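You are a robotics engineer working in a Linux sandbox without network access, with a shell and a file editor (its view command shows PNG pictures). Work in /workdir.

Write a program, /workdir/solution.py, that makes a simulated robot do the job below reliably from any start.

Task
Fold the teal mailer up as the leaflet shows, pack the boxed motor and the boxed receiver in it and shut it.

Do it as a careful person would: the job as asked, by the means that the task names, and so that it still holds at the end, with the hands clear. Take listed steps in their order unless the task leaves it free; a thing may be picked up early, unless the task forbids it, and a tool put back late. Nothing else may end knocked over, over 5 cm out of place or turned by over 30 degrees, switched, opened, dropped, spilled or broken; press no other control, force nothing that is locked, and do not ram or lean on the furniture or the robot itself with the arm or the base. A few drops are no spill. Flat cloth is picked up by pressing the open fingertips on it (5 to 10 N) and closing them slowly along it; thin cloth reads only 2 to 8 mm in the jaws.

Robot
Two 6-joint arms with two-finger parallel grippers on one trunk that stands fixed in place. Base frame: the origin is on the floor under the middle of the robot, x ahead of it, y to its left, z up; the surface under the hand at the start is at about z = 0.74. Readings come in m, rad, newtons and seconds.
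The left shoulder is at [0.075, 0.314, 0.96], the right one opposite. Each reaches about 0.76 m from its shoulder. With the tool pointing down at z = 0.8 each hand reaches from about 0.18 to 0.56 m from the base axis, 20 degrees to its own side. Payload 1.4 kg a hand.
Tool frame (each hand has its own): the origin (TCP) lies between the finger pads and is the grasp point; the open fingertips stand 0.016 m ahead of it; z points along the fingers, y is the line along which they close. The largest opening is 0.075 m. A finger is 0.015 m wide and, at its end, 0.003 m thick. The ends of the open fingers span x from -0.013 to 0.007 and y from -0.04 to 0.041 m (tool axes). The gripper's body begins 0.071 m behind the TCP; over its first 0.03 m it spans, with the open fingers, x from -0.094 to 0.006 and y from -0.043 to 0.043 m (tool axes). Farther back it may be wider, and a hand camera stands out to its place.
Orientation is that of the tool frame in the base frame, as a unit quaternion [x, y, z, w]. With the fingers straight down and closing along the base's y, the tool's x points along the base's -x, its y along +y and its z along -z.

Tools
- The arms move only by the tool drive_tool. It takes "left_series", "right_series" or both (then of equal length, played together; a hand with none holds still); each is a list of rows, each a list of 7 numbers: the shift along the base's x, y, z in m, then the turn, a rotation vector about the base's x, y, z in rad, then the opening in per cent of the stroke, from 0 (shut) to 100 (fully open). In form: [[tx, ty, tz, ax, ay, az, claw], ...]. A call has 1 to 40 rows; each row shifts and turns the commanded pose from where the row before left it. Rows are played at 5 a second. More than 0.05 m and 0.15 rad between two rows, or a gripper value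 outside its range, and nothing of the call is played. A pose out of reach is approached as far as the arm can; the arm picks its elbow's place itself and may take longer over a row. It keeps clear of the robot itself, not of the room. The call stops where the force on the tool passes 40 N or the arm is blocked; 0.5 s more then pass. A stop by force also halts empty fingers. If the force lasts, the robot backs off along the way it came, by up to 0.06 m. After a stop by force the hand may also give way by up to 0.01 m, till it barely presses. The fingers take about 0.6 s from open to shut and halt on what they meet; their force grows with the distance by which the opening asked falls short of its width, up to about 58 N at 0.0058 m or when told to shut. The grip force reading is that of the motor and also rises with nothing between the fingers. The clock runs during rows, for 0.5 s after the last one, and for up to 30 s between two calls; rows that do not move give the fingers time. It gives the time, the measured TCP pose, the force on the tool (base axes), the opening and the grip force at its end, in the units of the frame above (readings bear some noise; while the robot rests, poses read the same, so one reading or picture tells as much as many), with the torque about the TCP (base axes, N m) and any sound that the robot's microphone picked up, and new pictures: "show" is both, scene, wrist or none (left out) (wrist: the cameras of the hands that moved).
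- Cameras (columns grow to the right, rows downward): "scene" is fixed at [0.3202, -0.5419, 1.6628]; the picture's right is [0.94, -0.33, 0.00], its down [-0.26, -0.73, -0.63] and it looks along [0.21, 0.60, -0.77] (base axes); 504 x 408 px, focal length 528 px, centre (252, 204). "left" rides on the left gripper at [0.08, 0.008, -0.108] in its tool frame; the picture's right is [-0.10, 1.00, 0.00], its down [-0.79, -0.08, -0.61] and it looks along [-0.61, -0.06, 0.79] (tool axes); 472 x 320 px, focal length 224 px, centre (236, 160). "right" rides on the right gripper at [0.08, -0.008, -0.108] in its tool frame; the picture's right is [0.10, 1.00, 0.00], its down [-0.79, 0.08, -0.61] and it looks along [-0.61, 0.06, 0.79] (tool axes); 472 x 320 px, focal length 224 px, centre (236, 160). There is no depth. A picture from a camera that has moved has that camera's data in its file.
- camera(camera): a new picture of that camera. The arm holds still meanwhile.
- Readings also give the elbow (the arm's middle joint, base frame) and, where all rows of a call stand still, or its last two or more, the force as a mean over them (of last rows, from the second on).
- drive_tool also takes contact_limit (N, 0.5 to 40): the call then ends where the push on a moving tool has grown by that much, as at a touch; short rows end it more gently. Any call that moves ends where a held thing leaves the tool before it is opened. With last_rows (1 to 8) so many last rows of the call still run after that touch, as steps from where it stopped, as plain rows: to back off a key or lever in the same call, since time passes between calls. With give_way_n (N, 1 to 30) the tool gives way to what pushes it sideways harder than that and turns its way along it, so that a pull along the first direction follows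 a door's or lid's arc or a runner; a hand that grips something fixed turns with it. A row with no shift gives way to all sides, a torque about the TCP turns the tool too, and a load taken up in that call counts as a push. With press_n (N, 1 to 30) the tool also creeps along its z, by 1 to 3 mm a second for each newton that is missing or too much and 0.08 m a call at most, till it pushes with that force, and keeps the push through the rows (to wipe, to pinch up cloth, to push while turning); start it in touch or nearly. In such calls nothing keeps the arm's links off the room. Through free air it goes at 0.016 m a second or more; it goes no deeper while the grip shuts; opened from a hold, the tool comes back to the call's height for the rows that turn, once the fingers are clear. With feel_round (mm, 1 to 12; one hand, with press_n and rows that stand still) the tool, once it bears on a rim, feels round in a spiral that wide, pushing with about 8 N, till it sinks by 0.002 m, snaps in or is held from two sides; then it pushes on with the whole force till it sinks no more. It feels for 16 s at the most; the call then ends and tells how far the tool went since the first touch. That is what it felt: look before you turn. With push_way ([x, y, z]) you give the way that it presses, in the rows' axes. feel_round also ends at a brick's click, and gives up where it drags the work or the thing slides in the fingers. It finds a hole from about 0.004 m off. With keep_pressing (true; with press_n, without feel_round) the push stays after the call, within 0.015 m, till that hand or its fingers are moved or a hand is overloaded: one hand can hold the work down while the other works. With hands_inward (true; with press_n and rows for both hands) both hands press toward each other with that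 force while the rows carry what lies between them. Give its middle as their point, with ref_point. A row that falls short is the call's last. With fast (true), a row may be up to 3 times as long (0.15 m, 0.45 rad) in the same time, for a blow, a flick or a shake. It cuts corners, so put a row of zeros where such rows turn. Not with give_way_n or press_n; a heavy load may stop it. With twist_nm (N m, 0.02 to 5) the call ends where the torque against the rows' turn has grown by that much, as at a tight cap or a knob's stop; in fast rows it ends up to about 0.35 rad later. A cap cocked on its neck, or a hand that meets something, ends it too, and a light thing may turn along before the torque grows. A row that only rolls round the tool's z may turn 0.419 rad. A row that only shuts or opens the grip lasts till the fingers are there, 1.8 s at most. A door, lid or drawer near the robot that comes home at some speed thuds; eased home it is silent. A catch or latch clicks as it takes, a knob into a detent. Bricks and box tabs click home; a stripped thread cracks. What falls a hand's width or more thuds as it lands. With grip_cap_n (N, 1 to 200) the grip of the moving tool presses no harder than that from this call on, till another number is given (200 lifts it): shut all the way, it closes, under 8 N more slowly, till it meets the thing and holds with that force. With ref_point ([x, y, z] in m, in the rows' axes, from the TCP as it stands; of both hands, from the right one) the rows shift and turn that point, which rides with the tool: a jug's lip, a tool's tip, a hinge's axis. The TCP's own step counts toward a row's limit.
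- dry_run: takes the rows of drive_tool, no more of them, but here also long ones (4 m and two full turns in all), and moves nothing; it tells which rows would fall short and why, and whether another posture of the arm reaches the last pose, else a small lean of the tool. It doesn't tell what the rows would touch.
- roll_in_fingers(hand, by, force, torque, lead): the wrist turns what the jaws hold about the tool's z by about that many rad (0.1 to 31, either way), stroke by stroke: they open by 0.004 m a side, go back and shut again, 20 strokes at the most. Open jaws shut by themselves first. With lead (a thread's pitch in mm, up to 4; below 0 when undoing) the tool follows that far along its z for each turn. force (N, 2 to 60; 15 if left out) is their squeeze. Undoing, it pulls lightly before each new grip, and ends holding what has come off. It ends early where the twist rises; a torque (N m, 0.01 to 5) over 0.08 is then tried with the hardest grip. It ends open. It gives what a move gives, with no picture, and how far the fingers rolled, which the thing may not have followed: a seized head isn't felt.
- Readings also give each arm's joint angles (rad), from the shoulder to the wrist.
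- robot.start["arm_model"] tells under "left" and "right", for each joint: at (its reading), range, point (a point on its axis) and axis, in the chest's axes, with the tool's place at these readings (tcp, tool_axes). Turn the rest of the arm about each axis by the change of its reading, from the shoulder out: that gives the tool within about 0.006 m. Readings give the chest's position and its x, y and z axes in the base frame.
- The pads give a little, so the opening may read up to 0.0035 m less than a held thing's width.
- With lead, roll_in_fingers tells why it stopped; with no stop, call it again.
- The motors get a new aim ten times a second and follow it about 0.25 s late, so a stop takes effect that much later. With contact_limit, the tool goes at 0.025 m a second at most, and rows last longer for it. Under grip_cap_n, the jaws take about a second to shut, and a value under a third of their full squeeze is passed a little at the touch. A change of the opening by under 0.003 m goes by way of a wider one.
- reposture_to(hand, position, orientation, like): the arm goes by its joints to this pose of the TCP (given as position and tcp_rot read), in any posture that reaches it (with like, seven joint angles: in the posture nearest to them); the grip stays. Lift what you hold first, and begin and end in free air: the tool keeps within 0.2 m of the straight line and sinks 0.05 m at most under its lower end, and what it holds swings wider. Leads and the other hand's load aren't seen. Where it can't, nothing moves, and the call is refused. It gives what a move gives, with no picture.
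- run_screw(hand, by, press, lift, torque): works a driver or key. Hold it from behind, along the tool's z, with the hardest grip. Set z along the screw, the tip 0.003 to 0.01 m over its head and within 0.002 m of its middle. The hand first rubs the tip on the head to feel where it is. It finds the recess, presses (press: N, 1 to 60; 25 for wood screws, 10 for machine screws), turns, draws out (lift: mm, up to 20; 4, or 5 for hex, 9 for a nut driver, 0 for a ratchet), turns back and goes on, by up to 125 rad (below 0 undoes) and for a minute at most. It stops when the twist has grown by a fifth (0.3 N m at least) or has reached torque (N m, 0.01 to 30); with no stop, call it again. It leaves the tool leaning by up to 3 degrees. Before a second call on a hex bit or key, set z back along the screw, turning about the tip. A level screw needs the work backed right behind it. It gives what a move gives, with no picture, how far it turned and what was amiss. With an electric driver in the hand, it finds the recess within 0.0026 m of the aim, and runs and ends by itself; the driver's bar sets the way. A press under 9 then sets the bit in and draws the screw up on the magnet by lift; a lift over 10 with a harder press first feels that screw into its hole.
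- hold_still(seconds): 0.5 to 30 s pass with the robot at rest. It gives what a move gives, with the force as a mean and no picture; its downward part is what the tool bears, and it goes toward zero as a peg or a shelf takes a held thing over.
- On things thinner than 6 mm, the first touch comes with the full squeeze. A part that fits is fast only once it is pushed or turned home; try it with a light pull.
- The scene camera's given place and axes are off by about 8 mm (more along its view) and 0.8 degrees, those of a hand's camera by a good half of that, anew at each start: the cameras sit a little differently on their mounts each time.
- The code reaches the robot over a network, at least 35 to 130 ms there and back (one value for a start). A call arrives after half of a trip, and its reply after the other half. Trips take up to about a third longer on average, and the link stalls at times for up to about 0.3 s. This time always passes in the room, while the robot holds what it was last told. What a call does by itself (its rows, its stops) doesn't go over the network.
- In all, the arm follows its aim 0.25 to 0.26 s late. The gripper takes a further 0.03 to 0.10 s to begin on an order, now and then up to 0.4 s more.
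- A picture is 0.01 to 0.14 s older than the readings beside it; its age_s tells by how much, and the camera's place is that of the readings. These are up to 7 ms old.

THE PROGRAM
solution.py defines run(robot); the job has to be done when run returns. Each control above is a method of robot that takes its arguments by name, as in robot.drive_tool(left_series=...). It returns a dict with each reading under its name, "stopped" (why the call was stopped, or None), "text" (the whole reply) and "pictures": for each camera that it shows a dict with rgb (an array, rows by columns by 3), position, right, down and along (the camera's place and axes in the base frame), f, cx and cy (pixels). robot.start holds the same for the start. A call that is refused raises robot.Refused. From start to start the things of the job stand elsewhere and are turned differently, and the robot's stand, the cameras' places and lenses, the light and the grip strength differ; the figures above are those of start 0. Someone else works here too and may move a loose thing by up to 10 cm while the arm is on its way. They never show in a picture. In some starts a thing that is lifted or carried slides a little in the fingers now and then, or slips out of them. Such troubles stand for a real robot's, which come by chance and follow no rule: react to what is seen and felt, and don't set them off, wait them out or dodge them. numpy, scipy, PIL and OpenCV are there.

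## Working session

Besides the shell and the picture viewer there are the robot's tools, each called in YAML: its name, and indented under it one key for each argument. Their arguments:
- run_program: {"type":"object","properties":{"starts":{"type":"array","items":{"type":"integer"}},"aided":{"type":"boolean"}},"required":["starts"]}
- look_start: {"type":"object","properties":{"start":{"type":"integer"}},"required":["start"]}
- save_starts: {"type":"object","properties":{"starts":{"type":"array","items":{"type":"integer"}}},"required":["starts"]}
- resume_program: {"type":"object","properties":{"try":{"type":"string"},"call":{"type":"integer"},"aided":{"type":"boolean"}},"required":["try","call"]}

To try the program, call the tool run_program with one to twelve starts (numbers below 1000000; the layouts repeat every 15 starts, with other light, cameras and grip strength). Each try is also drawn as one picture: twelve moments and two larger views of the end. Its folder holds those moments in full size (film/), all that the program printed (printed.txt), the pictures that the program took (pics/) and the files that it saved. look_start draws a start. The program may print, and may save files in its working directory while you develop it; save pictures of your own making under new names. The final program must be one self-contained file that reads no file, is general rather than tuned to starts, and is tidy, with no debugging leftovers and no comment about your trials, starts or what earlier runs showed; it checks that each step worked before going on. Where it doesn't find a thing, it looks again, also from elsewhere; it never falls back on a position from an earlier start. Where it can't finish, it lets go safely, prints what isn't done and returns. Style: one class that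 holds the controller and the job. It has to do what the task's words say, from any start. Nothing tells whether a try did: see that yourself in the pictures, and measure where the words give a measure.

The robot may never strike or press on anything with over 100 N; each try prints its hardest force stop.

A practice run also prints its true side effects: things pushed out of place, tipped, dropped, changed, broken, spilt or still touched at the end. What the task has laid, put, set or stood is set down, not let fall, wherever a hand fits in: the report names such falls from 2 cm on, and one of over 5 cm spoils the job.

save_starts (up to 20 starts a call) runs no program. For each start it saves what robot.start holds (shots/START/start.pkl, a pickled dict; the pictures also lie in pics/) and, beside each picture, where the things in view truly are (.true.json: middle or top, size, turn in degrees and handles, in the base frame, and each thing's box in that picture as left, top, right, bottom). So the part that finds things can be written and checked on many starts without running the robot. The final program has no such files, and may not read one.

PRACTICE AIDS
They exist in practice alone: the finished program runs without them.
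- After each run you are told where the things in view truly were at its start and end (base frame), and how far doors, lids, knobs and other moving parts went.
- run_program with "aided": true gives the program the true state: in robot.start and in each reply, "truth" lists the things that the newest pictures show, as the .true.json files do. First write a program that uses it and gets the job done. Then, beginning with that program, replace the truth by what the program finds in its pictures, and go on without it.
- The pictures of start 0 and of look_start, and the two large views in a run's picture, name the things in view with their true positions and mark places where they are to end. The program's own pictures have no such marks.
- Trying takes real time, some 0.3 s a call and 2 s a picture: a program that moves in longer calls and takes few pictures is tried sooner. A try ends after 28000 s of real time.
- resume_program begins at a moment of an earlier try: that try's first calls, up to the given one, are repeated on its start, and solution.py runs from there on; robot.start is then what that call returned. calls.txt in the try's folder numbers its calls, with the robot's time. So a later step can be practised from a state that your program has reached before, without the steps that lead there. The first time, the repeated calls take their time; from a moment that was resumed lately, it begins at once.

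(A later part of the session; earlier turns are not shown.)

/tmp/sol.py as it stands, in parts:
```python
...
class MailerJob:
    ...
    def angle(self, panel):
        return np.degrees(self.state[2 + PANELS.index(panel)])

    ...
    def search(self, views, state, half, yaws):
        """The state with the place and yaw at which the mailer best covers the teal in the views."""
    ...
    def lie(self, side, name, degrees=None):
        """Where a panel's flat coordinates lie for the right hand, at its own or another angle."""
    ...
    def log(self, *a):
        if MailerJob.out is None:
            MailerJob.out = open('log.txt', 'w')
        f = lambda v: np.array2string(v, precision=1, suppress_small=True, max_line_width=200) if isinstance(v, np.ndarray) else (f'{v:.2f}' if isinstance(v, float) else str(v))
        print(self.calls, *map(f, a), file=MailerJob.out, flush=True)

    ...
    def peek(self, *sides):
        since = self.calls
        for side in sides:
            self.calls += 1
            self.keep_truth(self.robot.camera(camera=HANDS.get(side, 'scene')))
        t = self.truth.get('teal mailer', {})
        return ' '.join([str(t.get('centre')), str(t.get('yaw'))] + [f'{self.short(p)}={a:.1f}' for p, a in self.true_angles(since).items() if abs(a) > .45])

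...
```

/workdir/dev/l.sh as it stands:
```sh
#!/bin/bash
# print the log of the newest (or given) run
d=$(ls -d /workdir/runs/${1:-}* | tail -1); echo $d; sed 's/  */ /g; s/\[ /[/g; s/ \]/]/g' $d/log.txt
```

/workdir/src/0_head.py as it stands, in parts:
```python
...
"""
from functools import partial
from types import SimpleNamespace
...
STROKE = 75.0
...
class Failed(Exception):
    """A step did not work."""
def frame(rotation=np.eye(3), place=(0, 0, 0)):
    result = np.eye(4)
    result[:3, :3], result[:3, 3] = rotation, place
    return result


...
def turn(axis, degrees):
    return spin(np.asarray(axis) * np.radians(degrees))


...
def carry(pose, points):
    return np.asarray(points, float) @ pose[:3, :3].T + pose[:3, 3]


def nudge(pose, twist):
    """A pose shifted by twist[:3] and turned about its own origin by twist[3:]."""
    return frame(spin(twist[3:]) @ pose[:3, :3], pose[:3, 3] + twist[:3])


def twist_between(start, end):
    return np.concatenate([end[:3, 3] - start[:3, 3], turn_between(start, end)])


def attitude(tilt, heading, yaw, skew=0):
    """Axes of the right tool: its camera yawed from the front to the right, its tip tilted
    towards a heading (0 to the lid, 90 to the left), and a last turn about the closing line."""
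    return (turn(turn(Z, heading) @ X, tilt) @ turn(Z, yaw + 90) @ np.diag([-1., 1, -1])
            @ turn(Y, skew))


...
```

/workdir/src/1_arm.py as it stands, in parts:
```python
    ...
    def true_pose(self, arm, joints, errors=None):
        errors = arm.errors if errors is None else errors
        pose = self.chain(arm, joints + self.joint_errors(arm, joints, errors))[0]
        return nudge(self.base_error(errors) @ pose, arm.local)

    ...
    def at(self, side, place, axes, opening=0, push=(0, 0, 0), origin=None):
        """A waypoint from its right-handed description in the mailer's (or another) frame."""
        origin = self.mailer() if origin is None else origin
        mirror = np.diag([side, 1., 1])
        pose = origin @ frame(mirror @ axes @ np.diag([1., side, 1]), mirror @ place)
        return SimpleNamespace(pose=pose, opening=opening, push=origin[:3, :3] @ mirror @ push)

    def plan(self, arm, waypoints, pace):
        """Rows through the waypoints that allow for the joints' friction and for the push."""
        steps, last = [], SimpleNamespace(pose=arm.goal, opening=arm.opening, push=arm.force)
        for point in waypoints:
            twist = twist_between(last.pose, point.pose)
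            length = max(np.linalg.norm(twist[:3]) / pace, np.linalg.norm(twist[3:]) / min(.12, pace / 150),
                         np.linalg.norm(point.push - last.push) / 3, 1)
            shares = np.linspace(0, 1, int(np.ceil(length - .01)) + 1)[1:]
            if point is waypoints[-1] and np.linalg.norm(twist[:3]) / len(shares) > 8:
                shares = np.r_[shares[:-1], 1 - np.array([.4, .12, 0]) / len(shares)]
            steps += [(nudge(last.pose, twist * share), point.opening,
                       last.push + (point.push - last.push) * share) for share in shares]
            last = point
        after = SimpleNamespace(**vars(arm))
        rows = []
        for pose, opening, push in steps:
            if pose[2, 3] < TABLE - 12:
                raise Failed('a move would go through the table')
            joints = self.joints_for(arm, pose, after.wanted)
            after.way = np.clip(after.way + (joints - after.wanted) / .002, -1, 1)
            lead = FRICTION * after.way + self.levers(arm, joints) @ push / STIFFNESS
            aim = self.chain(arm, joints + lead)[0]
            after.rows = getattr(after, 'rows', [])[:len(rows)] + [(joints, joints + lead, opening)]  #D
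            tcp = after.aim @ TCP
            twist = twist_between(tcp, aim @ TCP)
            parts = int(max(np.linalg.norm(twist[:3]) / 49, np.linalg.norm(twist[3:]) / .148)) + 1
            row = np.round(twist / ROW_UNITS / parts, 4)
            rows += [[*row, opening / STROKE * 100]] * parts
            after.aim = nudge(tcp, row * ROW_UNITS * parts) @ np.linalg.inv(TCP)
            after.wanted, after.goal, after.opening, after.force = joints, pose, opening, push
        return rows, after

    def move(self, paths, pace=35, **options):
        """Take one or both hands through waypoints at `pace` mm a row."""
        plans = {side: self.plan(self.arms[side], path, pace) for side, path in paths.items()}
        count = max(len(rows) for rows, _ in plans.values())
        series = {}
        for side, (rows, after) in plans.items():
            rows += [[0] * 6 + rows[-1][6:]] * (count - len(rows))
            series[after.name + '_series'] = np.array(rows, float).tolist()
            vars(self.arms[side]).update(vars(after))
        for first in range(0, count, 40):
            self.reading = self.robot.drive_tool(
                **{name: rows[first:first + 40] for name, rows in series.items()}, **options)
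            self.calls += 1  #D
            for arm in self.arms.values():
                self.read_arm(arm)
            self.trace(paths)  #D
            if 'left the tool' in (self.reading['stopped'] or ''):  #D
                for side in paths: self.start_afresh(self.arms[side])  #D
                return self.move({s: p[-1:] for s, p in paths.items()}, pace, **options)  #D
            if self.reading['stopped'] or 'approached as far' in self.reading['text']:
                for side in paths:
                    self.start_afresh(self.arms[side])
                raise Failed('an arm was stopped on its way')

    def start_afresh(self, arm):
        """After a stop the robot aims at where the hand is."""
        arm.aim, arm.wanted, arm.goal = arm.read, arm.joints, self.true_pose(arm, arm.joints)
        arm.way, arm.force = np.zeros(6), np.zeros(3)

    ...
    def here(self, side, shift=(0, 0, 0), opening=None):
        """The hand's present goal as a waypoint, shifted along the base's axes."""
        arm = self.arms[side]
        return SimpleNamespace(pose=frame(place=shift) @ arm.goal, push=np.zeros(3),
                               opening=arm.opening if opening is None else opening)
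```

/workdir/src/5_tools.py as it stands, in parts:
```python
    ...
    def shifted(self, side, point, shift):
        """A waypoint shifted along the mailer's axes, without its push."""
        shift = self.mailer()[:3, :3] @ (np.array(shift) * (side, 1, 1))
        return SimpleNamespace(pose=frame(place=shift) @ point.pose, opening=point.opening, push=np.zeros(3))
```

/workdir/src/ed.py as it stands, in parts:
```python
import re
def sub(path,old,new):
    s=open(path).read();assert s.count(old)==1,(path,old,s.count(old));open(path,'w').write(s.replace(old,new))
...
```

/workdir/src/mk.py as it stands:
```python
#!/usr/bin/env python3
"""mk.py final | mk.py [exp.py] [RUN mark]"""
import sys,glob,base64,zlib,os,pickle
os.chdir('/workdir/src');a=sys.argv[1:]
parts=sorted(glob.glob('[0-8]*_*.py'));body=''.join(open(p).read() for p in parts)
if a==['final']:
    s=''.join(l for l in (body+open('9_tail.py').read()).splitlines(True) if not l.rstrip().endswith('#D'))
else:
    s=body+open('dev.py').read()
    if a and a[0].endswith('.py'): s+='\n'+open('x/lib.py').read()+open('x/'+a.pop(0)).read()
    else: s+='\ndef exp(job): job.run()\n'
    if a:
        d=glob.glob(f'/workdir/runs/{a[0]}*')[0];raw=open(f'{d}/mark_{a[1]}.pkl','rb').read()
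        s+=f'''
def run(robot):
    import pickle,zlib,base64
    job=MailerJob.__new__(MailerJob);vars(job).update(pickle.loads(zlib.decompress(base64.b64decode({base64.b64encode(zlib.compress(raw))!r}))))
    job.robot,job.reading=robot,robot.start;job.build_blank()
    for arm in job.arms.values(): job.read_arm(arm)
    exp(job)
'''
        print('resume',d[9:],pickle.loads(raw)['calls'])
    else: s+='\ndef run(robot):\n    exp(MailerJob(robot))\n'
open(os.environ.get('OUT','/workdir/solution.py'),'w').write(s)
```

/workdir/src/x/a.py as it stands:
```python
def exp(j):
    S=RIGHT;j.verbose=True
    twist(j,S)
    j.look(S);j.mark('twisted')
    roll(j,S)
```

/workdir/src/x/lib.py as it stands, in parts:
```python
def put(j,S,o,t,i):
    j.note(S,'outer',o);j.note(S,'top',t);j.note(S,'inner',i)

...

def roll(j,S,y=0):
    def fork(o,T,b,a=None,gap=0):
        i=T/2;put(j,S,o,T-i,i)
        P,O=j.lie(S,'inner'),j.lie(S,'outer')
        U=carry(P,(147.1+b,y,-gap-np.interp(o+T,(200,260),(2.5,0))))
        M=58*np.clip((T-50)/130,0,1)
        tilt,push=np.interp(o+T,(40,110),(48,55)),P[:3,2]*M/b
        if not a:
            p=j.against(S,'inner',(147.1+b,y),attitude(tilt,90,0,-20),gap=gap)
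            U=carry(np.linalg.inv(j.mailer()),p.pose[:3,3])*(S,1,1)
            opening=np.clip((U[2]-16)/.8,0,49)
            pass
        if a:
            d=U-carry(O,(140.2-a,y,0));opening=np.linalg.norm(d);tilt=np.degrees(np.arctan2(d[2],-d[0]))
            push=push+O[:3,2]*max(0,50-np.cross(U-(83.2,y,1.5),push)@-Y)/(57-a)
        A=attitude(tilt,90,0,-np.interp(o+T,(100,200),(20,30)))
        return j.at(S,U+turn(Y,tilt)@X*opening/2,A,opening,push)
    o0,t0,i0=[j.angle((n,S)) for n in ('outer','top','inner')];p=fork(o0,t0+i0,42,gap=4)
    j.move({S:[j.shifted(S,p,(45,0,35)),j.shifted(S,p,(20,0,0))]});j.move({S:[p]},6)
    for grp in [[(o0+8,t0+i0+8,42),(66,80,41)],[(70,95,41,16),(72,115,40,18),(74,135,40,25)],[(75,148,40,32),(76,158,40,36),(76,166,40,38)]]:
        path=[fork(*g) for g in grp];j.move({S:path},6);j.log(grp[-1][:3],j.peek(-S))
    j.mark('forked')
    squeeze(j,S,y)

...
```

```bash
cd /workdir; cat dev/des.py dev/d2.py dev/sim.py dev/v.py; cat src/x/b.py
```

```text
import os,sys,pickle,time,numpy as np
os.system('OUT=/tmp/sol.py /workdir/src/mk.py');sys.path.insert(0,'/tmp');os.chdir('/tmp')
from sol import *
from scipy.spatial import cKDTree,ConvexHull
np.set_printoptions(precision=1,suppress=True,linewidth=170)
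MailerJob.out=open('/dev/null','w')
class R0: start=pickle.load(open('/workdir/shots/0/start.pkl','rb'))
job=MailerJob(R0());job.state[:3]=[400,0,-np.pi/2]
_c={}
def cloud(w):
    if w not in _c:
        P=[]
        for piece in job.hand_shape(w):
            for t in piece[ConvexHull(piece).simplices].astype(float):
                n=int(max(np.linalg.norm(t[0]-t[1]),np.linalg.norm(t[0]-t[2]),np.linalg.norm(t[1]-t[2]))/5)+1
                P+=[t[0]+(t[1]-t[0])*i/n+(t[2]-t[0])*j/n for i in range(n+1) for j in range(n+1-i)]
        _c[w]=np.unique(np.round(np.array(P)/2.5),axis=0)*2.5
    return _c[w]
DT=[cv2.distanceTransform(np.uint8(job.panel_map!=i+1),cv2.DIST_L2,5)/2 for i in range(len(PANELS))]
def setang(**k):
    job.state[3:]=0;job_set(**k)
def job_set(**k):
    for p in PANELS[1:]:
        n=job.short(p)
        for key in (n[1:] if not isinstance(p,str) else None,n):
            if key in k: job.state[2+PANELS.index(p)]=np.radians(k[key])
def clear(wp,skip=12):
    c=cloud(wp.opening);P=carry(wp.pose,c[c[:,2]<-skip]);out={'table':P[:,2].min()-TABLE}
    for i,f in enumerate(job.panel_frames(job.state)[0]):
        L=carry(np.linalg.inv(f),P);cell=np.clip((L[:,:2]+(210,110))*2,0,(839,719));ex=np.linalg.norm(cell/2-(210,110)-L[:,:2],axis=1);cell=cell.astype(int)
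        out[job.short(PANELS[i])]=(np.hypot(DT[i][cell[:,1],cell[:,0]]+ex,L[:,2]-1.5)-1.5).min()
    return out
def reach(side,mk,xs=(330,410)):
    "least joint margin (rad) and its joint, per mailer x"
    res=[];x0=job.state[0]
    for x in xs:
        job.state[0]=x;arm=job.arms[side];q,m=job.solve(arm,mk().pose,USUAL_POSTURE)
        lim=arm.limits.copy();lim[2]=[.25,2.7];mg=np.minimum(q-lim[:,0],lim[:,1]-q);res.append((mg.min() if m<1 else -m/100,int(mg.argmin())+1 if m<1 else 0))
    job.state[0]=x0;return res
def check(tag,side,place,axes,opening=0,skip=12,show=8,xs=(330,410)):
    mk=lambda:job.at(side,place,axes,opening);c=clear(mk(),skip)
    print(tag,np.array(place,float),' '.join(f'{m:+.2f}(J{j})' for m,j in reach(side,mk,xs)),{k:round(v) for k,v in c.items() if v<show})
def on(panel,x,y,z=0):
    return carry(np.linalg.inv(job.mailer())@job.panel_frames(job.state)[0][PANELS.index(panel)],(x,y,z))
from des import *
def wchk(tag,side,mk,show=8,skip=30,xs=(330,410)):
    c=clear(mk(),skip);p=carry(np.linalg.inv(job.mailer()),mk().pose[:3,3])
    print(tag,p,' '.join(f'{m:+.2f}(J{j})' for m,j in reach(side,mk,xs)),{k:round(v) for k,v in c.items() if v<show})
if __name__=='__main__':
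  for th in (15,30,60,90,120,150):
    setang(back=th,lid=10 if th>15 else 0)
    for a in [(55,90,0),(55,75,0),(60,80,-10),(50,100,10),(45,110,40)]:
        wchk(f'{th} {a}',1,lambda:job.against(1,'tuck',(50,197),attitude(*a)))
def gap(a,b,sa=-1):
    "a: waypoint of side sa, b of the other"
    A,B=[job.arms[s] for s in (sa,-sa)];A.width,B.width=a.opening,b.opening
    a,b=[job.body(arm,job.solve(arm,w.pose,USUAL_POSTURE)[0]) for arm,w in ((A,a),(B,b))]
    return min(cKDTree(a[i]).query(b[k])[0].min()-36*(i+k) for i in (0,1) for k in (0,1))
def qs(side,w):
    arm=job.arms[side];q,m=job.solve(arm,w.pose,USUAL_POSTURE);qa=q+job.levers(arm,q)@w.push/STIFFNESS
    lim=arm.limits.copy();lim[2]=[.4,2.7];arm.width=w.opening
    mg=min(np.minimum(x-lim[:,0],lim[:,1]-x).min() for x in (q,qa)) if m<1 else -1
    return mg,[job.body(arm,x) for x in (q,qa)]
def trees(side,ws):
    B=[qs(side,w)[1] for w in ws]
    return [[cKDTree(np.vstack([b[k][i] for b in B])) for i in (0,1)] for k in (0,1)]
def gaps(T,b):
    return [min(T[k][i].query(b[k][n],distance_upper_bound=150)[0].min()-36*(i+n) for i in (0,1) for n in (0,1)) for k in (0,1)]
def holders(tag,ws,angs,places,force=16,G=None,n=6,side=-1):
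    "best holder attitudes against the other hand's waypoints ws and the card states angs"
    import opt
    st=job.state.copy();T=trees(-side,ws);G=G or opt.grid(range(0,56,7),range(0,151,15),range(-60,121,15))
    D=np.min([opt.field(a,['floor']) for a in angs],0);job.state=st
    for p in places:
        p=np.array(p,float);S=opt.score(D,p,G);res=[]
        for i in np.argsort(-S):
            if S[i]<.5: break
            mg,b=qs(side,job.at(side,p,attitude(*G[i]),0,(0,0,-force)))
            if mg>.1:
                g=gaps(T,b);res.append((min(g[0]-5,g[1],S[i]*25),G[i],S[i],mg,g))
        print(tag,p,' | '.join(f'{a} c{s:.1f} m{m:.2f} g{g[0]:.0f}/{g[1]:.0f}' for _,a,s,m,g in sorted(res,reverse=True)[:n]),flush=True)
def seek(tag,keys,mk,G,n=5,skip=20,ignore=(),xs=(380,420),side=1):
    "keys: list of angle dicts; mk(attitude tuple)->waypoint; ranks by clearance and joint margin"
    res=[]
    for g in G:
        s=99;why=''
        for k in keys:
            setang(**k);c=cloud(mk(g).opening);c=c[c[:,2]<-skip][::3];P=carry(mk(g).pose,c);need=2-c[:,2]*.1
            v=((P[:,2]-TABLE)/need).min()
            if v<s: s,why=v,'table'
            for i,f in enumerate(job.panel_frames(job.state)[0]):
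                nm=job.short(PANELS[i])
                if nm in ignore or abs(f[2,2]-1)+abs(f[2,3]-TABLE)<1e-6: continue
                L=carry(np.linalg.inv(f),P);cell=np.clip((L[:,:2]+(210,110))*2,0,(839,719));ex=np.linalg.norm(cell/2-(210,110)-L[:,:2],axis=1);cell=cell.astype(int)
                v=((np.hypot(DT[i][cell[:,1],cell[:,0]]+ex,L[:,2]-1.5)-1.5)/need).min()
                if v<s: s,why=v,nm
            if s<0: break
        if s<0: continue
        m=(9,0)
        for k in (keys[0],keys[-1]):
            setang(**k);m=min(m,*reach(side,lambda:mk(g),xs))
        if m[0]>.08: res.append((min(s,1.5)+min(m[0],.4),g,s,why,m))
    print(tag,' | '.join(f'{g} c{s:.1f}{w} m{m[0]:.2f}J{m[1]}' for _,g,s,w,m in sorted(res,reverse=True)[:n]),flush=True)
#!/usr/bin/env python3
"""dry-run solution.py offline on a fake robot that goes where it is told (finds unreachable poses and crashes)"""
import sys,os,pickle,glob,numpy as np,runpy,traceback
from scipy.spatial.transform import Rotation
os.makedirs('/tmp/sim',exist_ok=True);os.chdir('/tmp/sim')
G=runpy.run_path('/workdir/solution.py');MJ=G['MailerJob']
st=pickle.load(open('/workdir/shots/3/start.pkl','rb'))
class Rb:
    start=st;t=0
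    def drive_tool(s,**k):
        s.t+=.2*max(len(v) for n,v in k.items() if n.endswith('series'))+.7
        return dict(st,stopped=None,text='',time_s=s.t)
    def hold_still(s,**k): return dict(st,stopped=None,text='',time_s=s.t)
def read_arm(self,arm):
    if not hasattr(arm,'wanted'): return old(self,arm)
    arm.joints=arm.wanted;arm.read=self.chain(arm,arm.joints)[0];arm.width=arm.opening
old=MJ.read_arm;MJ.read_arm=read_arm
MJ.true_angles=lambda s,k:{p:99 for p in G['PANELS']}
MJ.peek=lambda s,*a:'';MJ.look=lambda s,*a,**k:True;MJ.mark=lambda s,n:None
def trace(self,paths):
    for a in self.arms.values():
        if not hasattr(a,'rows'): a.rows=[(a.wanted,self.solve(a,a.aim,a.wanted)[0],a.opening)]
    rows=[a.rows if a.side in paths else a.rows[-1:] for a in self.arms.values()]
    n=max(map(len,rows));g=[];m=[]
    for i in sorted({*range(0,n,2),n-1}):
        r=[x[min(i,len(x)-1)] for x in rows]
        for a,x in zip(self.arms.values(),r): a.width=x[2]
        g.append([self.gap([x[k] for x in r]) for k in (0,1)]+[i])
    g=np.array(g);w=[]
    for a,rr in zip(self.arms.values(),rows):
        if a.side in paths:
            q=np.array([x[k] for x in rr for k in (0,1)]);mg=np.minimum(q-a.limits[:,0],np.minimum(a.limits[:,1],[9,9,2.75,9,9,9])-q).min(0)
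            if mg.min()<.12: w.append(f'{a.name[0]}J{mg.argmin()+1} {mg.min():.2f}')
    for k,nm in enumerate(('GAP','AIMGAP')):
        if g[:,k].min()<(12,22)[k]: w.append(f'{nm} {g[:,k].min():.0f}@{g[g[:,k].argmin(),2]:.0f}/{n}')
    if os.environ.get('V'): print(self.calls,g.round().tolist())
    if w: print(self.calls,[f'{f.name}:{f.lineno}' for f in traceback.extract_stack()[-5:-2] if 'solution' in f.filename],*w)
MJ.trace=trace
MJ.log=lambda s,*a:print(*a) if a and a[0]=='UNREACH' else None
r=Rb()
try: G['run'](r);print('ok t=%.0f'%r.t)
except Exception: print(traceback.format_exc(limit=-5)[-900:])
#!/usr/bin/env python3
# v.py RUN scale cols glob[:crop]...  (looks in the run folder and its pics)
import sys,glob
from PIL import Image,ImageDraw
d=sorted(glob.glob('/workdir/runs/'+sys.argv[1]+'*'))[0];sc=float(sys.argv[2]);c=int(sys.argv[3]);ims=[]
for n in sys.argv[4:]:
    n,*crop=n.split(':')
    for f in sorted(glob.glob(f'{d}/{n}*.jpg')) or sorted(glob.glob(f'{d}/pics/{n}*.png')) or sorted(glob.glob(f'{d}/{n}*.png')):
        im=Image.open(f).convert('RGB');k=2 if f.endswith('jpg') else 1
        if crop: im=im.crop([int(v)*k for v in crop[0].split(',')])
        s=sc*472/im.width;im=im.resize((int(im.width*s),int(im.height*s)),Image.LANCZOS)
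        ImageDraw.Draw(im).text((3,3),f.split('/')[-1][:-4],fill=(255,0,255));ims.append(im)
W=max(i.width for i in ims);rows=[ims[i:i+c] for i in range(0,len(ims),c)]
M=Image.new('RGB',(W*c,sum(max(i.height for i in r) for r in rows)));y=0
for r in rows:
    for k,i in enumerate(r): M.paste(i,(k*W,y))
    y+=max(i.height for i in r)
M.save('/workdir/pics/a.png')
def exp(j):
    R,L=RIGHT,LEFT
    j.let_go(L,30);j.hold(L,(-8,10,3),attitude(45,80,50),16)
    j.pry(R,'front',(28,-100.1,0),-Y,attitude(15,0,90,-25),40,6,24)
    j.expect('front',18,8)
    j.look(R)
    j.mark('fpried')
    A=attitude(90,0,90,-15)
    j.scoop(R,'front',(30,-84),16,A)
    j.let_go(L,20);j.move({L:[j.at(L,(120,0,120),attitude(25,80,20))]})
    j.log(j.peek(L))
    for th in (70,90,102,112):
        j.move({R:[j.pinch(R,'front',t,(30,-84),turn(Z,np.interp(t,(42,118),(0,0)))@A) for t in (th-10,th)]},6);j.log(th,j.peek(L))
    j.move({R:[j.pinch(R,'front',t,(30,-84),A) for t in (100,80,62)]},10)
    j.move({R:[j.pinch(R,'front',62,(30,-84),A,30),j.pinch(R,'front',62,(30,-84),A,30),j.pinch(R,'front',62,(30,-84),A,30,50)]},10)
    j.expect('front',60,8)
    j.look(R,L)
    j.mark('walls')
```

```bash
cd /workdir/src; cat ed.py; python3 - <<'E'
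from ed import *
sub('1_arm.py',"""        for point in waypoints:
            twist = twist_between(last.pose, point.pose)""","""        for number, point in enumerate(waypoints):
            twist = twist_between(last.pose, point.pose)""")
sub('1_arm.py',"""            steps += [(nudge(last.pose, twist * share), point.opening,""","""            steps += [(number, nudge(last.pose, twist * share), point.opening,""")
sub('1_arm.py',"""        rows = []
        for pose, opening, push in steps:""","""        rows, after.bound_for = [], []
        for number, pose, opening, push in steps:""")
sub('1_arm.py',"""            rows += [[*row, opening / STROKE * 100]] * parts
""","""            rows += [[*row, opening / STROKE * 100]] * parts
            after.bound_for += [number] * parts
""")
sub('1_arm.py',"""            if 'left the tool' in (self.reading['stopped'] or ''):  #D
                for side in paths: self.start_afresh(self.arms[side])  #D
                return self.move({s: p[-1:] for s, p in paths.items()}, pace, **options)  #D
            if self.reading['stopped'] or 'approached as far' in self.reading['text']:
                for side in paths:
                    self.start_afresh(self.arms[side])
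                raise Failed('an arm was stopped on its way')
""","""            stopped = self.reading['stopped'] or ''
            if stopped or 'approached as far' in self.reading['text']:
                for side in paths:
                    self.start_afresh(self.arms[side])
                row = re.search(r'row (\\d+)', self.reading['text'])
                if 'left the tool' not in stopped or not row:
                    raise Failed('an arm was stopped on its way')
                # Card that slips between the fingers ends a call too; the rest of the way still holds.
                done = first + int(row[1])
                return self.move({side: path[self.arms[side].bound_for[:done][-1]:]
                                  for side, path in paths.items()}, pace, **options)

    def steer(self, side, path, pace=6):
        \"\"\"Take a hand to one waypoint after another, making up for how far it missed the last.\"\"\"
        arm, extra = self.arms[side], np.zeros(3)
        for point in path:
            self.move({side: [SimpleNamespace(**{**vars(point), 'pose': frame(place=extra) @ point.pose})]}, pace)
            extra = np.clip(extra + .7 * (point.pose - self.true_pose(arm, arm.joints))[:3, 3], -10, 10)
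            if getattr(point, 'peek', None): self.log(point.peek, extra, self.peek(-side))  #D
""")
sub('0_head.py',"from functools","import re\nfrom functools")
s=open('x/lib.py').read()
s=s[:s.index('def roll(')]+'''def P(p,tag):
    p.peek=tag;return p

def fork(j,S,o,T,b=30,gap=0,y=0,opening=None,down=0):
    put(j,S,o,T/2,T/2)
    I,O=j.lie(S,'inner'),j.lie(S,'outer')
    tilt=min(np.interp(o+T,(40,110),(48,55)),180-o-T/2)
    A=attitude(tilt,90,0,-np.interp(o+T,(100,200),(20,30)))
    U=carry(I,(147.1+b,y,-gap-np.interp(o+T,(100,150,200),(6,3,0))))
    c=turn(Y,tilt)@X
    span=(carry(O,(100,0,0))-U)@O[:3,2]/(c@O[:3,2]) if T>=90 else 49
    push=-O[:3,0]*58/(b*np.sin(np.radians(T))+4)*np.interp(T,(50,65,100,140),(0,1,1,.2))
    push=push*(T<150)+O[:3,2]*np.interp(o,(55,80),(0,1.5))*(T>150)-down*Z
    return j.at(S,U+c*span/2,A,span-np.interp(T,(100,150),(0,1.5)) if opening is None else opening,push)

def roll(j,S):
    o0,t0,i0=[j.angle((n,S)) for n in ('outer','top','inner')];f=partial(fork,j,S);p=f(o0,t0+i0,gap=4)
    j.move({S:[j.shifted(S,p,(45,0,35)),j.shifted(S,p,(20,0,0))]});j.move({S:[p]},6)
    j.steer(S,[f(60,62),P(f(66,80),80),P(f(62,100),100),f(60,120),P(f(58,140),140),f(58,160),P(f(58,180),180),P(f(58,180,opening=5),'sq'),
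       P(f(75,180,opening=5),75),P(f(88,180,opening=5),88),P(f(96,180,opening=5),96)]+[P(f(96,180,opening=w),f'w{w}') for w in (8.2,11.4,14.6,22)])
    j.move({S:[j.here(S,opening=36)]*3+[j.here(S,(-30,0,70),36)]},10);j.log('free',j.peek(-S,S))
'''
open('x/lib.py','w').write(s)
E
./mk.py a.py 057 curled; ../dev/sim.py
```

```text
import re
def sub(path,old,new):
    s=open(path).read();assert s.count(old)==1,(path,old,s.count(old));open(path,'w').write(s.replace(old,new))
def fn(path,name,new):
    "replace a def (method or function) by name"
    s=open(path).read()
    m=re.search(r'^( *)(@staticmethod\n *)?def '+name+r'\(',s,re.M);assert m,name
    ind=m.group(1);e=re.compile(r'\n\n+(?= {0,%d}\S)'%len(ind)).search(s,m.end())
    end=e.start()+1 if e else len(s.rstrip('\n'))+1
    open(path,'w').write(s[:m.start()]+new.strip('\n')+'\n'+s[end:] if new.strip() else s[:m.start()]+s[end:].lstrip('\n'))
resume runs/057_start3 78
ok t=61
```

resume_program:
  try: "runs/057_start3"
  call: 78
  aided: true

```text
start 3: the program ran to its end; ended at 163 s after 49 calls; force stops 0; side effects: mb box is still touched; picture: runs/061_start3/film.png
truly, at the start (base frame, m): teal mailer middle [0.452, -0.034, 0.741], turned -96.0 degrees; boxed motor middle [0.39, 0.242, 0.75], turned 45.0 degrees; teal mailer inside top [0.456, -0.034, 0.743], turned -96.0 degrees; boxed receiver middle [0.404, -0.3, 0.748], turned 23.0 degrees; teal mailer right front ear middle [0.371, -0.125, 0.741], turned to -0.0 degrees (shut 90.0, open 0.0); teal mailer right inner wall middle [0.434, -0.208, 0.741], turned to -0.0 degrees (shut 90.0, open 0.0); teal mailer right wall top middle [0.437, -0.177, 0.741], turned to -0.0 degrees (shut 90.0, open 0.0); teal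 mailer right outer wall middle [0.441, -0.145, 0.741], turned to -0.0 degrees (shut 90.0, open 0.0); teal mailer left front ear middle [0.39, 0.072, 0.741], turned to -0.0 degrees (shut 90.0, open 0.0); teal mailer front wall middle [0.379, -0.026, 0.741], turned to 0.0 degrees (shut 90.0, open 0.0); teal mailer right back ear middle [0.513, -0.139, 0.741], turned to 0.0 degrees (shut 90.0, open 0.0); teal mailer left outer wall middle [0.462, 0.078, 0.741], turned to -0.0 degrees (shut 90.0, open 0.0); teal mailer left wall top middle [0.466, 0.11, 0.741], turned to -0.0 degrees (shut 90.0, open 0.0); teal mailer left inner wall middle [0.469, 0.14, 0.741], turned to -0.0 degrees (shut 90.0, open 0.0); teal mailer back wall middle [0.524, -0.041, 0.741], turned to -0.0 degrees (shut 90.0, open 0.0); teal mailer right lid wing middle [0.586, -0.14, 0.741], turned to 0.0 degrees (shut 90.0, open 0.0)
truly, at the end (base frame, m): teal mailer middle [0.414, 0.006, 0.741], turned -92.0 degrees; boxed motor middle [0.39, 0.242, 0.75], turned 45.0 degrees; teal mailer inside top [0.418, 0.006, 0.743], turned -92.0 degrees; boxed receiver middle [0.404, -0.3, 0.748], turned 23.0 degrees; teal mailer right inner wall middle [0.411, -0.085, 0.8], turned to 45.2 degrees (shut 90.0, open 0.0); teal mailer front wall middle [0.341, 0.008, 0.742], turned to 0.9 degrees (shut 90.0, open 0.0); teal mailer right wall top middle [0.411, -0.113, 0.788], turned to 66.7 degrees (shut 90.0, open 0.0); teal mailer left outer wall middle [0.417, 0.118, 0.742], turned to 0.2 degrees (shut 90.0, open 0.0); teal mailer left front ear middle [0.345, 0.107, 0.742], turned to 0.3 degrees (shut 90.0, open 0.0); teal mailer back wall middle [0.487, 0.004, 0.742], turned to 0.0 degrees (shut 90.0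, open 0.0); teal mailer right outer wall middle [0.411, -0.096, 0.763], turned to 49.0 degrees (shut 90.0, open 0.0); teal mailer left back ear middle [0.488, 0.103, 0.742], turned to 0.3 degrees (shut 90.0, open 0.0); teal mailer right front ear middle [0.34, -0.091, 0.742], turned to 0.0 degrees (shut 90.0, open 0.0); teal mailer left wall top middle [0.418, 0.15, 0.742], turned to -0.0 degrees (shut 90.0, open 0.0); teal mailer left inner wall middle [0.419, 0.181, 0.742], turned to -0.0 degrees (shut 90.0, open 0.0); teal mailer right back ear middle [0.482, -0.095, 0.742], turned to 0.1 degrees (shut 90.0, open 0.0)
truly, parts that move: teal mailer right front ear turns from 90 (shut) to 0 (open) degrees: -0 at the start, -0 to -0 on the way, 0 at the end; teal mailer right inner wall turns from 90 (shut) to 0 (open) degrees: -0 at the start, -0.3 to 92.1 on the way, 45.2 at the end; teal mailer right wall top turns from 90 (shut) to 0 (open) degrees: -0 at the start, -0 to 117.3 on the way, 66.7 at the end; teal mailer right outer wall turns from 90 (shut) to 0 (open) degrees: -0 at the start, -0.2 to 99.6 on the way, 49 at the end; teal mailer left front ear turns from 90 (shut) to 0 (open) degrees: -0 at the start, -0 to 0.3 on the way, 0.3 at the end; teal mailer front wall turns from 90 (shut) to 0 (open) degrees: 0 at the start, 0 to 0.9 on the way, 0.9 at the end; teal mailer right back ear turns from 90 (shut) to 0 (open) degrees: 0 at the start, 0 to 0.1 on the way, 0.1 at the end; teal mailer left outer wall turns from 90 (shut) to 0 (open) degrees: -0 at the start, -0 to 0.4 on the way, 0.2 at the end
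```

```bash
cd /workdir; dev/l.sh | tail -36
```

```text
92 outer [0.415, 0.0, 0.741] -90.0 Ro=99.6 Rt=6.5
93 r [110.1 -12.7 113.1] e [-0.6 -0.7 -0.6] F [0.1 0.4 -0.2] w30
94 LOOK [1] 0.96/95 [403.4 -1.1] -90.0 d [1. 1.1] Ro=50(48) Rt=29~5(26) Ri=22~4(26)
94 MARK twisted t=131
95 r [161. -0.2 63.5] e [-0.9 -0.2 0.1] F [0.5 0.3 0.5] w49
96 r [141.2 -0.4 63.4] e [-0.7 -0.4 -0.] F [0.4 0.2 0.4] w49
97 r [115.8 -3. 63.1] e [0.8 -3. -3.3] F [-1.1 0.8 -0.4] w49
98 r [96.1 -3.1 56.6] e [0.4 -5.2 -6.6] F [-0.1 0. -0.6] w49
99 80 [4.3 0.5 5.3] [0.415, 0.0, 0.741] -90.0 Ro=63.7 Rt=43.0 Ri=39.2
100 r [90.2 -2.6 53.2] e [-1.3 -6.9 -6.1] F [-0.1 0.8 -0.4] w41
101 100 [6.1 -0.8 5.9] [0.415, 0.0, 0.741] -90.0 Ro=64.1 Rt=50.2 Ri=45.4
102 r [88.6 2.4 48.4] e [-1.5 -3.7 -1.3] F [-0.7 0.7 -1.5] w38
103 r [87.1 3. 42.1] e [-3.6 -1.4 3.8] F [-0.6 0.9 -2.5] w29
104 140 [2.3 -2.9 -1.9] [0.415, 0.0, 0.741] -90.0 Ro=71.0 Rt=71.9 Ri=57.2
105 r [90. 5.2 40.5] e [-4.1 2.9 12.] F [-12.8 8.3 -18.7] w19 stopped in row 4 (right hand): the held thing left the tool; the commanded pose is now the measured one
106 r [90.8 6.7 34.4] e [-3.4 4.4 5.9] F [-0.7 0.3 -2.8] w18
107 r [92.4 5.9 30.2] e [-5.4 8.3 8.7] F [0.6 -0.7 -1.3] w8 heard: click, click
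108 180 [-6.5 -4.8 -7.5] [0.416, 0.006, 0.741] -90.0 Ro=55.0 Rt=116.9 Ri=63.6
109 r [92.5 5.2 30.1] e [-6.9 11.7 11.4] F [1.4 -1.9 -1.3] w8
110 sq [-10. -6.2 -10.] [0.416, 0.006, 0.742] -90.0 front=0.9 Ro=54.7 Rt=117.3 Ri=63.1
111 r [83.4 5.2 33.7] e [-9.7 15.2 15.2] F [-2. 1.5 -6.5] w8
112 75 [-10. -8.7 -10.] [0.416, 0.006, 0.741] -90.0 front=0.9 Ro=70.5 Rt=108.1 Ri=72.3
113 r [75.4 5.5 34.7] e [-14. 15.5 16.1] F [-0.8 0.1 -3.7] w9
114 88 [-10. -10. -10.] [0.416, 0.007, 0.742] -90.0 front=0.9 Ro=84.0 Rt=99.1 Ri=81.6
115 r [71.2 5.6 34.7] e [-15.8 15.6 16.7] F [-0.5 0.2 -4.2] w9
116 96 [-10. -10. -10.] [0.416, 0.007, 0.742] -90.0 front=0.9 Ro=91.3 Rt=93.3 Ri=87.8
117 r [71.2 5.6 34.7] e [-15.8 15.6 16.7] F [-0.5 0.2 -4.2] w9
118 w8.2 [-10. -10. -10.] [0.416, 0.007, 0.741] -90.0 front=0.9 Ro=91.2 Rt=93.2 Ri=87.9
119 r [74.7 -0.8 23.4] e [-12.3 9.2 5.4] F [-0.3 -0.7 -0.9] w12
120 w11.4 [-9.5 -10. -6.8] [0.416, 0.007, 0.741] -90.0 front=0.9 Ro=87.6 Rt=96.4 Ri=84.9
121 r [75.5 -2.1 24.] e [-11.5 7.4 2.8] F [-0.1 -1.1 0.3] w15
122 w14.6 [-8. -10. -4.] [0.415, 0.007, 0.741] -91.0 front=0.9 Ro=85.2 Rt=96.8 Ri=82.8
123 r [79.8 -4.6 25.2] e [-7.1 3.4 1.2] F [-0.4 -0.9 0.7] w22
124 w22 [-4.8 -8. -2.1] [0.415, 0.007, 0.742] -91.0 front=0.9 Ro=79.1 Rt=97.8 Ri=81.6
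125 r [86.6 -39. 92.1] e [-0.3 -1. -1.9] F [0.5 -0.9 1.6] w36
127 free [0.414, 0.006, 0.741] -92.0 front=0.9 Ro=49.0 Rt=66.7 Ri=45.2
```

```bash
cd /workdir
for r in 031 037 043; do echo "== $r"; sed -n '/^def exp/,/^def run/p' runs/${r}_*/solution.py | head -50; done; grep -n "^def " runs/043_start3/solution.py; sed -n '/^def ear/,/^def /p' runs/043_start3/solution.py; cat dev/opt.py
```

```text
== 031
def exp(j):
    R,L=RIGHT,LEFT
    j.let_go(L,30);j.hold(L,(-30,15,3),attitude(48,0,90),18)
    A=attitude(48,90,0,5)
    up=A[:,1]*np.sign(A[2,1])*13
    j.move({R:[j.at(R,(140,72,22)+up,A,24),j.at(R,(126,72,4)+up,A,24)]})
    j.move({R:[j.at(R,(102,72,3)+up,A,24,push=(-1.5,0,0))]},4)
    j.log(j.peek(R))
    j.expect(('back ear',R),42,5)
    def grip(th,op,push=(0,0,0)):
        j.expect('back',th,5)
        return j.at(R,carry(j.lie(R,'back ear'),(97,72,1.5)),turn(X,th)@A,op,push)
    j.move({R:[grip(0,10),grip(0,0)]},3)
    j.log(j.peek(R))
    j.move({R:[grip(th,0) for th in (10,20,30,40)]},5)
    j.log(j.peek(R))
    j.move({R:[grip(20,0),grip(20,20)]},5)
    p=grip(20,20);p.pose=p.pose@frame(place=-45*Z)
    j.move({R:[p]},8)
    j.look(R)
    j.mark('lifted')
    A=attitude(52,92,5)
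    j.move({R:[j.at(R,(135,86,10),A),j.at(R,(110,86,7),A)]},15)
    j.move({R:[j.at(R,(85,86,7),A,push=(-1,0,0)),j.at(R,(64,86,8),A,push=(-2,0,0))]},4)
    j.log(j.peek(R))
    path=j.sweep(R,'back',(64,88),[(25,(52,92,5)),(90,(52,97,10)),(120,(50,100,20))],20)
    for i in range(0,len(path),2):
        path[i].push=path[i].push+j.mailer()[:3,:3]@(-X*max(0,2-i/3))
        j.move({R:path[i:i+2]},6);j.log(j.peek(R))
    j.mark('b130')

def run(robot):
== 037
def exp(j):
    R,L=RIGHT,LEFT
    def wp(th,force,gap=0,x=54):
        a=[np.interp(th,(15,60,90,120),c) for c in zip((55,70,0),(55,85,0),(52,95,0),(50,100,15))]
        j.expect('back',th,5);j.expect('lid',force*7,3)
        return j.against(R,'tuck',(x,198),attitude(*a),force*Z+(0,-.3*force,0),gap)
    p=wp(j.angle('back'),0,5)
    M=j.mailer()[:3,:3]
    def sh(p,v): return SimpleNamespace(pose=frame(place=M@v)@p.pose,push=p.push,opening=p.opening)
    j.move({R:[sh(p,(80,-40,60)),sh(p,(30,-3,12))]})
    j.move({R:[p]},6)
    j.move({R:[wp(th,1.5,x=np.interp(th,(50,100),(54,40))) for th in range(20,116,10)]},10);j.log(j.peek(R))
    j.move({R:[wp(th,f,g,40) for th,f,g in [(100,1.2,0),(85,.8,0),(70,.4,0),(60,0,0)]]},15)
    j.move({R:[sh(wp(60,0,0,40),(45,0,35)),j.at(R,(150,50,200),attitude(40,80,10)),j.at(R,(190,-20,130),attitude(35,70,20))]})
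    j.expect('back',55,10)
    j.let_go(L,40)
    j.move({L:[j.at(L,(30,-20,90),attitude(28,95,70))]})
    j.look(R,L)
    j.hold(L,(-22,10,3),attitude(28,95,70),18)
    j.mark('back')
    j.pry(R,'front',(30,-100.1,0),-Y,attitude(14,0,90,-20),45,7,30)
    j.expect('front',18,8)
    j.look(R)
    j.mark('fpried')
    A=attitude(90,0,90,-15)
    j.scoop(R,'front',(30,-84),16,A)
    j.let_go(L,20);j.move({L:[j.at(L,(120,0,120),attitude(25,80,20))]})
    j.log(j.peek(L))
    for th in (70,90,102,112):
        j.move({R:[j.pinch(R,'front',t,(30,-84),turn(Z,np.interp(t,(42,118),(0,0)))@A) for t in (th-10,th)]},6);j.log(th,j.peek(L))
    j.move({R:[j.pinch(R,'front',t,(30,-84),A) for t in (100,80,62)]},10)
    j.move({R:[j.pinch(R,'front',62,(30,-84),A,30),j.pinch(R,'front',62,(30,-84),A,30),j.pinch(R,'front',62,(30,-84),A,30,50)]},10)
    j.expect('front',60,8)
    j.look(R,L)
    j.mark('walls')

def run(robot):
== 043
def exp(j):
    R,L=RIGHT,LEFT
    j.let_go(L,30);j.hold(L,(20,-5,3),attitude(40,85,10),16)
    ear(j,R,'back ear',(105,70),(55,90,-15,-25))
    j.move({R:[j.at(R,(200,-20,80),attitude(20,80,0,-18))]})
    j.look(R)
    j.mark('eared')
    j.pry(R,'outer',(200,-20,0),X,attitude(8,90,-12,-18),40,3.5)
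    j.note(R,'outer',18);j.look(R)
    j.mark('spried')

def run(robot):
80:def frame(rotation=np.eye(3), place=(0, 0, 0)):
86:def spin(vector):
91:def turn(axis, degrees):
95:def turn_between(start, end):
103:def cross(a, b):
107:def hinge(axis, point, radians):
112:def carry(pose, points):
116:def nudge(pose, twist):
121:def twist_between(start, end):
125:def attitude(tilt, heading, yaw, skew=0):
132:def wrap(degrees, period=360):
964:def ear(j,S,name,point,att,top=112,force=1.8):
974:def exp(j):
985:def run(robot):
def ear(j,S,name,point,att,top=112,force=1.8):
    def wp(ph,f,gap=0):
        j.note(S,name,ph)
        return j.against(S,name,point,attitude(*att),f*Z,gap)
    rest=j.angle((name,S));p=wp(rest,0,5)
    j.move({S:[j.shifted(S,p,(60,-15,50)),j.shifted(S,p,(32,0,6))]});j.move({S:[p]},6)
    j.move({S:[wp(ph,force) for ph in np.arange(rest+8,top,10)]+[wp(top,force)]},6);j.log(j.peek(S))
    j.move({S:[wp(top*.8,force/2),wp(top*.6,0),wp(top*.5,0,4)]},10)
    j.move({S:[j.shifted(S,wp(top*.5,0,4),(40,-5,25))]})

def exp(j):
"""offline attitude search. key=(angles dict, place, opening, ignore list, other hand wp-args or None)"""
from des import *
from scipy.ndimage import distance_transform_edt
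LO=np.array([-330,-330,-3.]);CELL=3.;SH=(221,201,122)
FL={}
for i,p in enumerate(PANELS):
    r,c=np.nonzero(job.panel_map[::3,::3]==i+1);FL[p]=np.c_[c*1.5-210,r*1.5-110,np.full(len(r),1.5)]
def wp_local(side,place,axes,opening=0):
    return np.linalg.inv(job.mailer())@job.at(side,place,axes,opening).pose
def field(ang,ignore=(),other=None):
    setang(**ang);occ=np.zeros(SH,bool);Mi=np.linalg.inv(job.mailer())
    P=[carry(Mi@f,FL[p]) for p,f in zip(PANELS,job.panel_frames(job.state)[0]) if job.short(p) not in ignore]
    if other: P.append(carry(wp_local(*other),fullcloud(other[3] if len(other)>3 else 0)))
    I=np.round((np.vstack(P)-LO)/CELL).astype(int);I=I[((I>=0)&(I<SH)).all(1)];occ[tuple(I.T)]=True
    D=distance_transform_edt(~occ)*CELL-1.5
    return np.minimum(D,(np.arange(SH[2])*CELL+LO[2])[None,None]).astype(np.float32)
def fullcloud(w):
    a=np.linspace(0,2*np.pi,24);cyl=np.array([(-44+34*np.cos(t),34*np.sin(t),-s) for t in a for s in range(215,290,8)])
    return np.vstack([cloud(w),cyl])
def grid(tilts=range(0,76,5),heads=range(-30,131,10),yaws=range(-90,181,15)):
    return [(t,h,y) for t in tilts for h in (heads if t else [0]) for y in yaws]
def score(D,place,G,opening=0,skip=14,fn=None):
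    c=fullcloud(opening);c=c[c[:,2]<-skip];c=c[np.unique(np.round(c/5),axis=0,return_index=True)[1]];need=(2-c[:,2]*.12).astype(np.float32)
    out=np.empty(len(G))
    for k,g in enumerate(G):
        A=attitude(*g);P=c@A.T+(place(A) if callable(place) else place)
        I=np.clip(np.round((P-LO)/CELL).astype(int),0,np.array(SH)-1)
        out[k]=(D[I[:,0],I[:,1],I[:,2]]/need).min()
    return out
def ikm(place,g,xs=(330,410)):
    A=attitude(*g);p=place(A) if callable(place) else place
    r=[];arm=job.arms[1];x0=job.state[0]
    for x in xs:
        job.state[0]=x;q,m=job.solve(arm,job.at(1,p,A).pose,USUAL_POSTURE)
        lim=arm.limits.copy();lim[2]=[.55,2.6];mg=np.minimum(q-lim[:,0],lim[:,1]-q);r.append((mg.min() if m<1 else -1,int(mg.argmin())+1))
    job.state[0]=x0;return min(r)
def best(tag,keys,G=None,n=6,skip=14,margin=.12,cap=1.6):
    "keys: dicts with ang, place, [opening, ignore, other]; all for the right hand"
    G=G or grid();S=np.array([score(field(k['ang'],k.get('ignore',()),k.get('other')),k['place'],G,k.get('opening',0),skip) for k in keys]).min(0)
    res=[];tried=0
    for i in np.argsort(-S)[:500]:
        if S[i]<0.05 or (len(res)>=n*4 and S[i]<cap): break
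        m=min(ikm(k['place'],G[i]) for k in (keys[0],keys[-1]))
        if m[0]>margin: res.append((min(S[i],cap)+min(m[0],.4),G[i],S[i],m))
    print(tag,' | '.join(f'{g} c{s:.1f} m{m[0]:.2f}J{m[1]}' for _,g,s,m in sorted(res,reverse=True)[:n]),flush=True)
def onp(ang,panel,x,y,z=-4):
    setang(**ang);return on(panel,x,y,z)
```

```bash
cd /workdir; dev/l.sh 031 | tail -32; dev/l.sh 037 | tail -16;  dev/v.py 060 1.5 2 'v094_r'
```

```text
/workdir/runs/031_start3
68 l [7. 22.4 35.7] e [0.3 -1.3 -0.3] F [0.3 -0.1 0.4] w0
69 l [-28.5 13.9 11.6] e [1.5 -1.1 0.7] F [0.3 -0.2 -0.1] w0
70 l [-30.5 10.6 -1.6] e [-0.5 -4.4 -6.5] F [0.4 -0.1 -16.4] w0
71 r [117.7 65.7 12.] e [0.4 -6.3 -1.7] F [0.1 0.8 0.5] w24
72 r [90.8 69.8 12.7] e [-2.5 -2.2 0.] F [-0.6 -0.2 0.1] w24
73 [0.41, 0.002, 0.741] -89.0 Rbe=24.8
74 r [90.8 69.9 13.] e [-1.8 -2.1 0.1] F [0.6 -0. -0.1] w2
75 [0.41, 0.002, 0.741] -89.0 Rbe=41.1
76 r [91.5 56.2 27.3] e [-1.1 -2. -0.6] F [0.1 0.5 0.3] w2 GAP 18
77 [0.41, 0.002, 0.741] -89.0 back=39.6 Rbe=41.4
78 r [93. 65.6 21.5] e [0.3 -0.8 -0.1] F [0. -0.1 0.1] w20
79 r [125.9 58.7 50.3] e [-0. -1.2 -0.8] F [0. 0.1 0.1] w20
80 LOOK [1] 0.96/139 [398.8 1.8] -88.9 d [1.4 -0.7] back=15(15) Rbe=23(21)
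80 MARK lifted t=108
81 r [108.7 86.5 15.1] e [-1.3 0.5 8.1] F [0.4 -0.2 0.] w0
82 r [77.5 96.2 8.9] e [13.5 10.2 0.9] F [-5.7 -1.3 -0.9] w0 GAP 34
83 [0.409, 0.003, 0.741] -87.0 back=11.1 Rbe=37.1 Rw=-1.5 Lo=1.0
84 r [73.3 86.2 17.6] e [9.3 2.2 -3.2] F [-2.8 -3.6 1.6] w0
85 [0.409, 0.003, 0.741] -87.0 back=22.2 lid=-0.5 Rbe=46.6 Rw=-3.7 Lo=0.9
86 r [76.1 72.7 20.4] e [12.1 -3.7 -11.6] F [-3.2 -5. 1.7] w0
87 [0.409, 0.003, 0.741] -87.0 back=31.7 lid=-0.8 Rbe=46.5 Rw=-1.5 Lo=0.9
88 r [69.3 42.6 28.1] e [5.3 -22.6 -12.5] F [-1. -2.1 1.6] w0
89 [0.409, 0.004, 0.741] -87.0 back=17.6 lid=-0.9 Rbe=107.4 Rw=-1.5 Lo=0.9
90 r [66.4 19.9 31.8] e [2.4 -31.1 -13.4] F [-0.4 0.4 -0.3] w0 GAP 20
91 [0.409, 0.004, 0.741] -87.0 back=15.6 lid=-0.9 Rbe=95.3 Rw=-1.5 Lo=0.9
92 r [70.3 7.5 27.5] e [6.3 -28.6 -17.3] F [-0.3 0.4 -0.4] w0 GAP 9
93 [0.409, 0.004, 0.741] -87.0 back=14.4 lid=-0.9 Rbe=76.4 Rw=-1.5 Lo=0.9
94 r [72.7 2.4 21.8] e [8.7 -26.5 -21.] F [-0.3 0.5 -0.2] w0 GAP 7
95 [0.409, 0.004, 0.741] -87.0 back=13.8 lid=-0.9 Rbe=70.2 Rw=-1.5 Lo=0.9
95 MARK b130 t=122
82 r [52.3 200.8 15.4] e [-1.7 0.6 1.6] F [0.4 -0.1 0.1] w0
83 r [38.7 -12.5 140.4] e [-1.3 5.1 -1.5] F [0.9 -1.9 -0.5] w0 GAP 17
84 [0.41, 0.002, 0.741] -89.0 back=98.9 lid=24.1 tuck=0.9 Rbe=20.5
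85 r [39.5 150.6 121.6] e [-0.5 4.1 1.8] F [-0. -0.1 -0.] w0
86 r [189.7 -20.2 131.3] e [-0.3 -0.2 1.3] F [-0.3 0.4 -0.7] w0
87 l [-26.5 13. 41.5] e [2.8 -0.7 -3.3] F [0. -0.8 0.9] w0
88 l [30.7 -19.8 90.1] e [0.7 0.2 0.1] F [-0.2 -0. 0.] w0
90 LOOK [1, -1] 0.94/366 [397.9 1.] -88.9 d [-0.8 -0.8] back=49(49) lid=7(8) Rbe=22
91 l [-21.8 9.1 12.8] e [0.2 -0.9 0.8] F [0.1 -0. 0.1] w0
92 l [-18.4 5.6 0.9] e [3.6 -4.4 -5.2] F [0.7 -0.3 -15.8] w0
92 MARK back t=138
93 r [28.8 -95.1 11.5] e [-1.2 -2. -0.8] F [-0. 0.5 -0.4] w30 GAP 35
94 LOOK [1] 0.88/74 [398.5 0.5] -89.5 d [0.6 -0.5] back=49(49) lid=8(8) Rbe=20(20)
95 r [29.3 -94.2 5.9] e [-0.7 -1.2 -0.4] F [0.1 0.3 -4.] w30 GAP 33
96 r [32.4 -81.7 7.3] e [2.4 4.4 1.1] F [-0.9 9.4 -4.1] w30 GAP 22
97 r [31.7 -81.5 11.] e [1.7 -10.7 -35.] F [10.2 -4.5 25.2] w31 right hand OOR: row 5 (row 5: the arm would meet the other arm; short by 0.003 m and 0.0 rad) GAP 23
```

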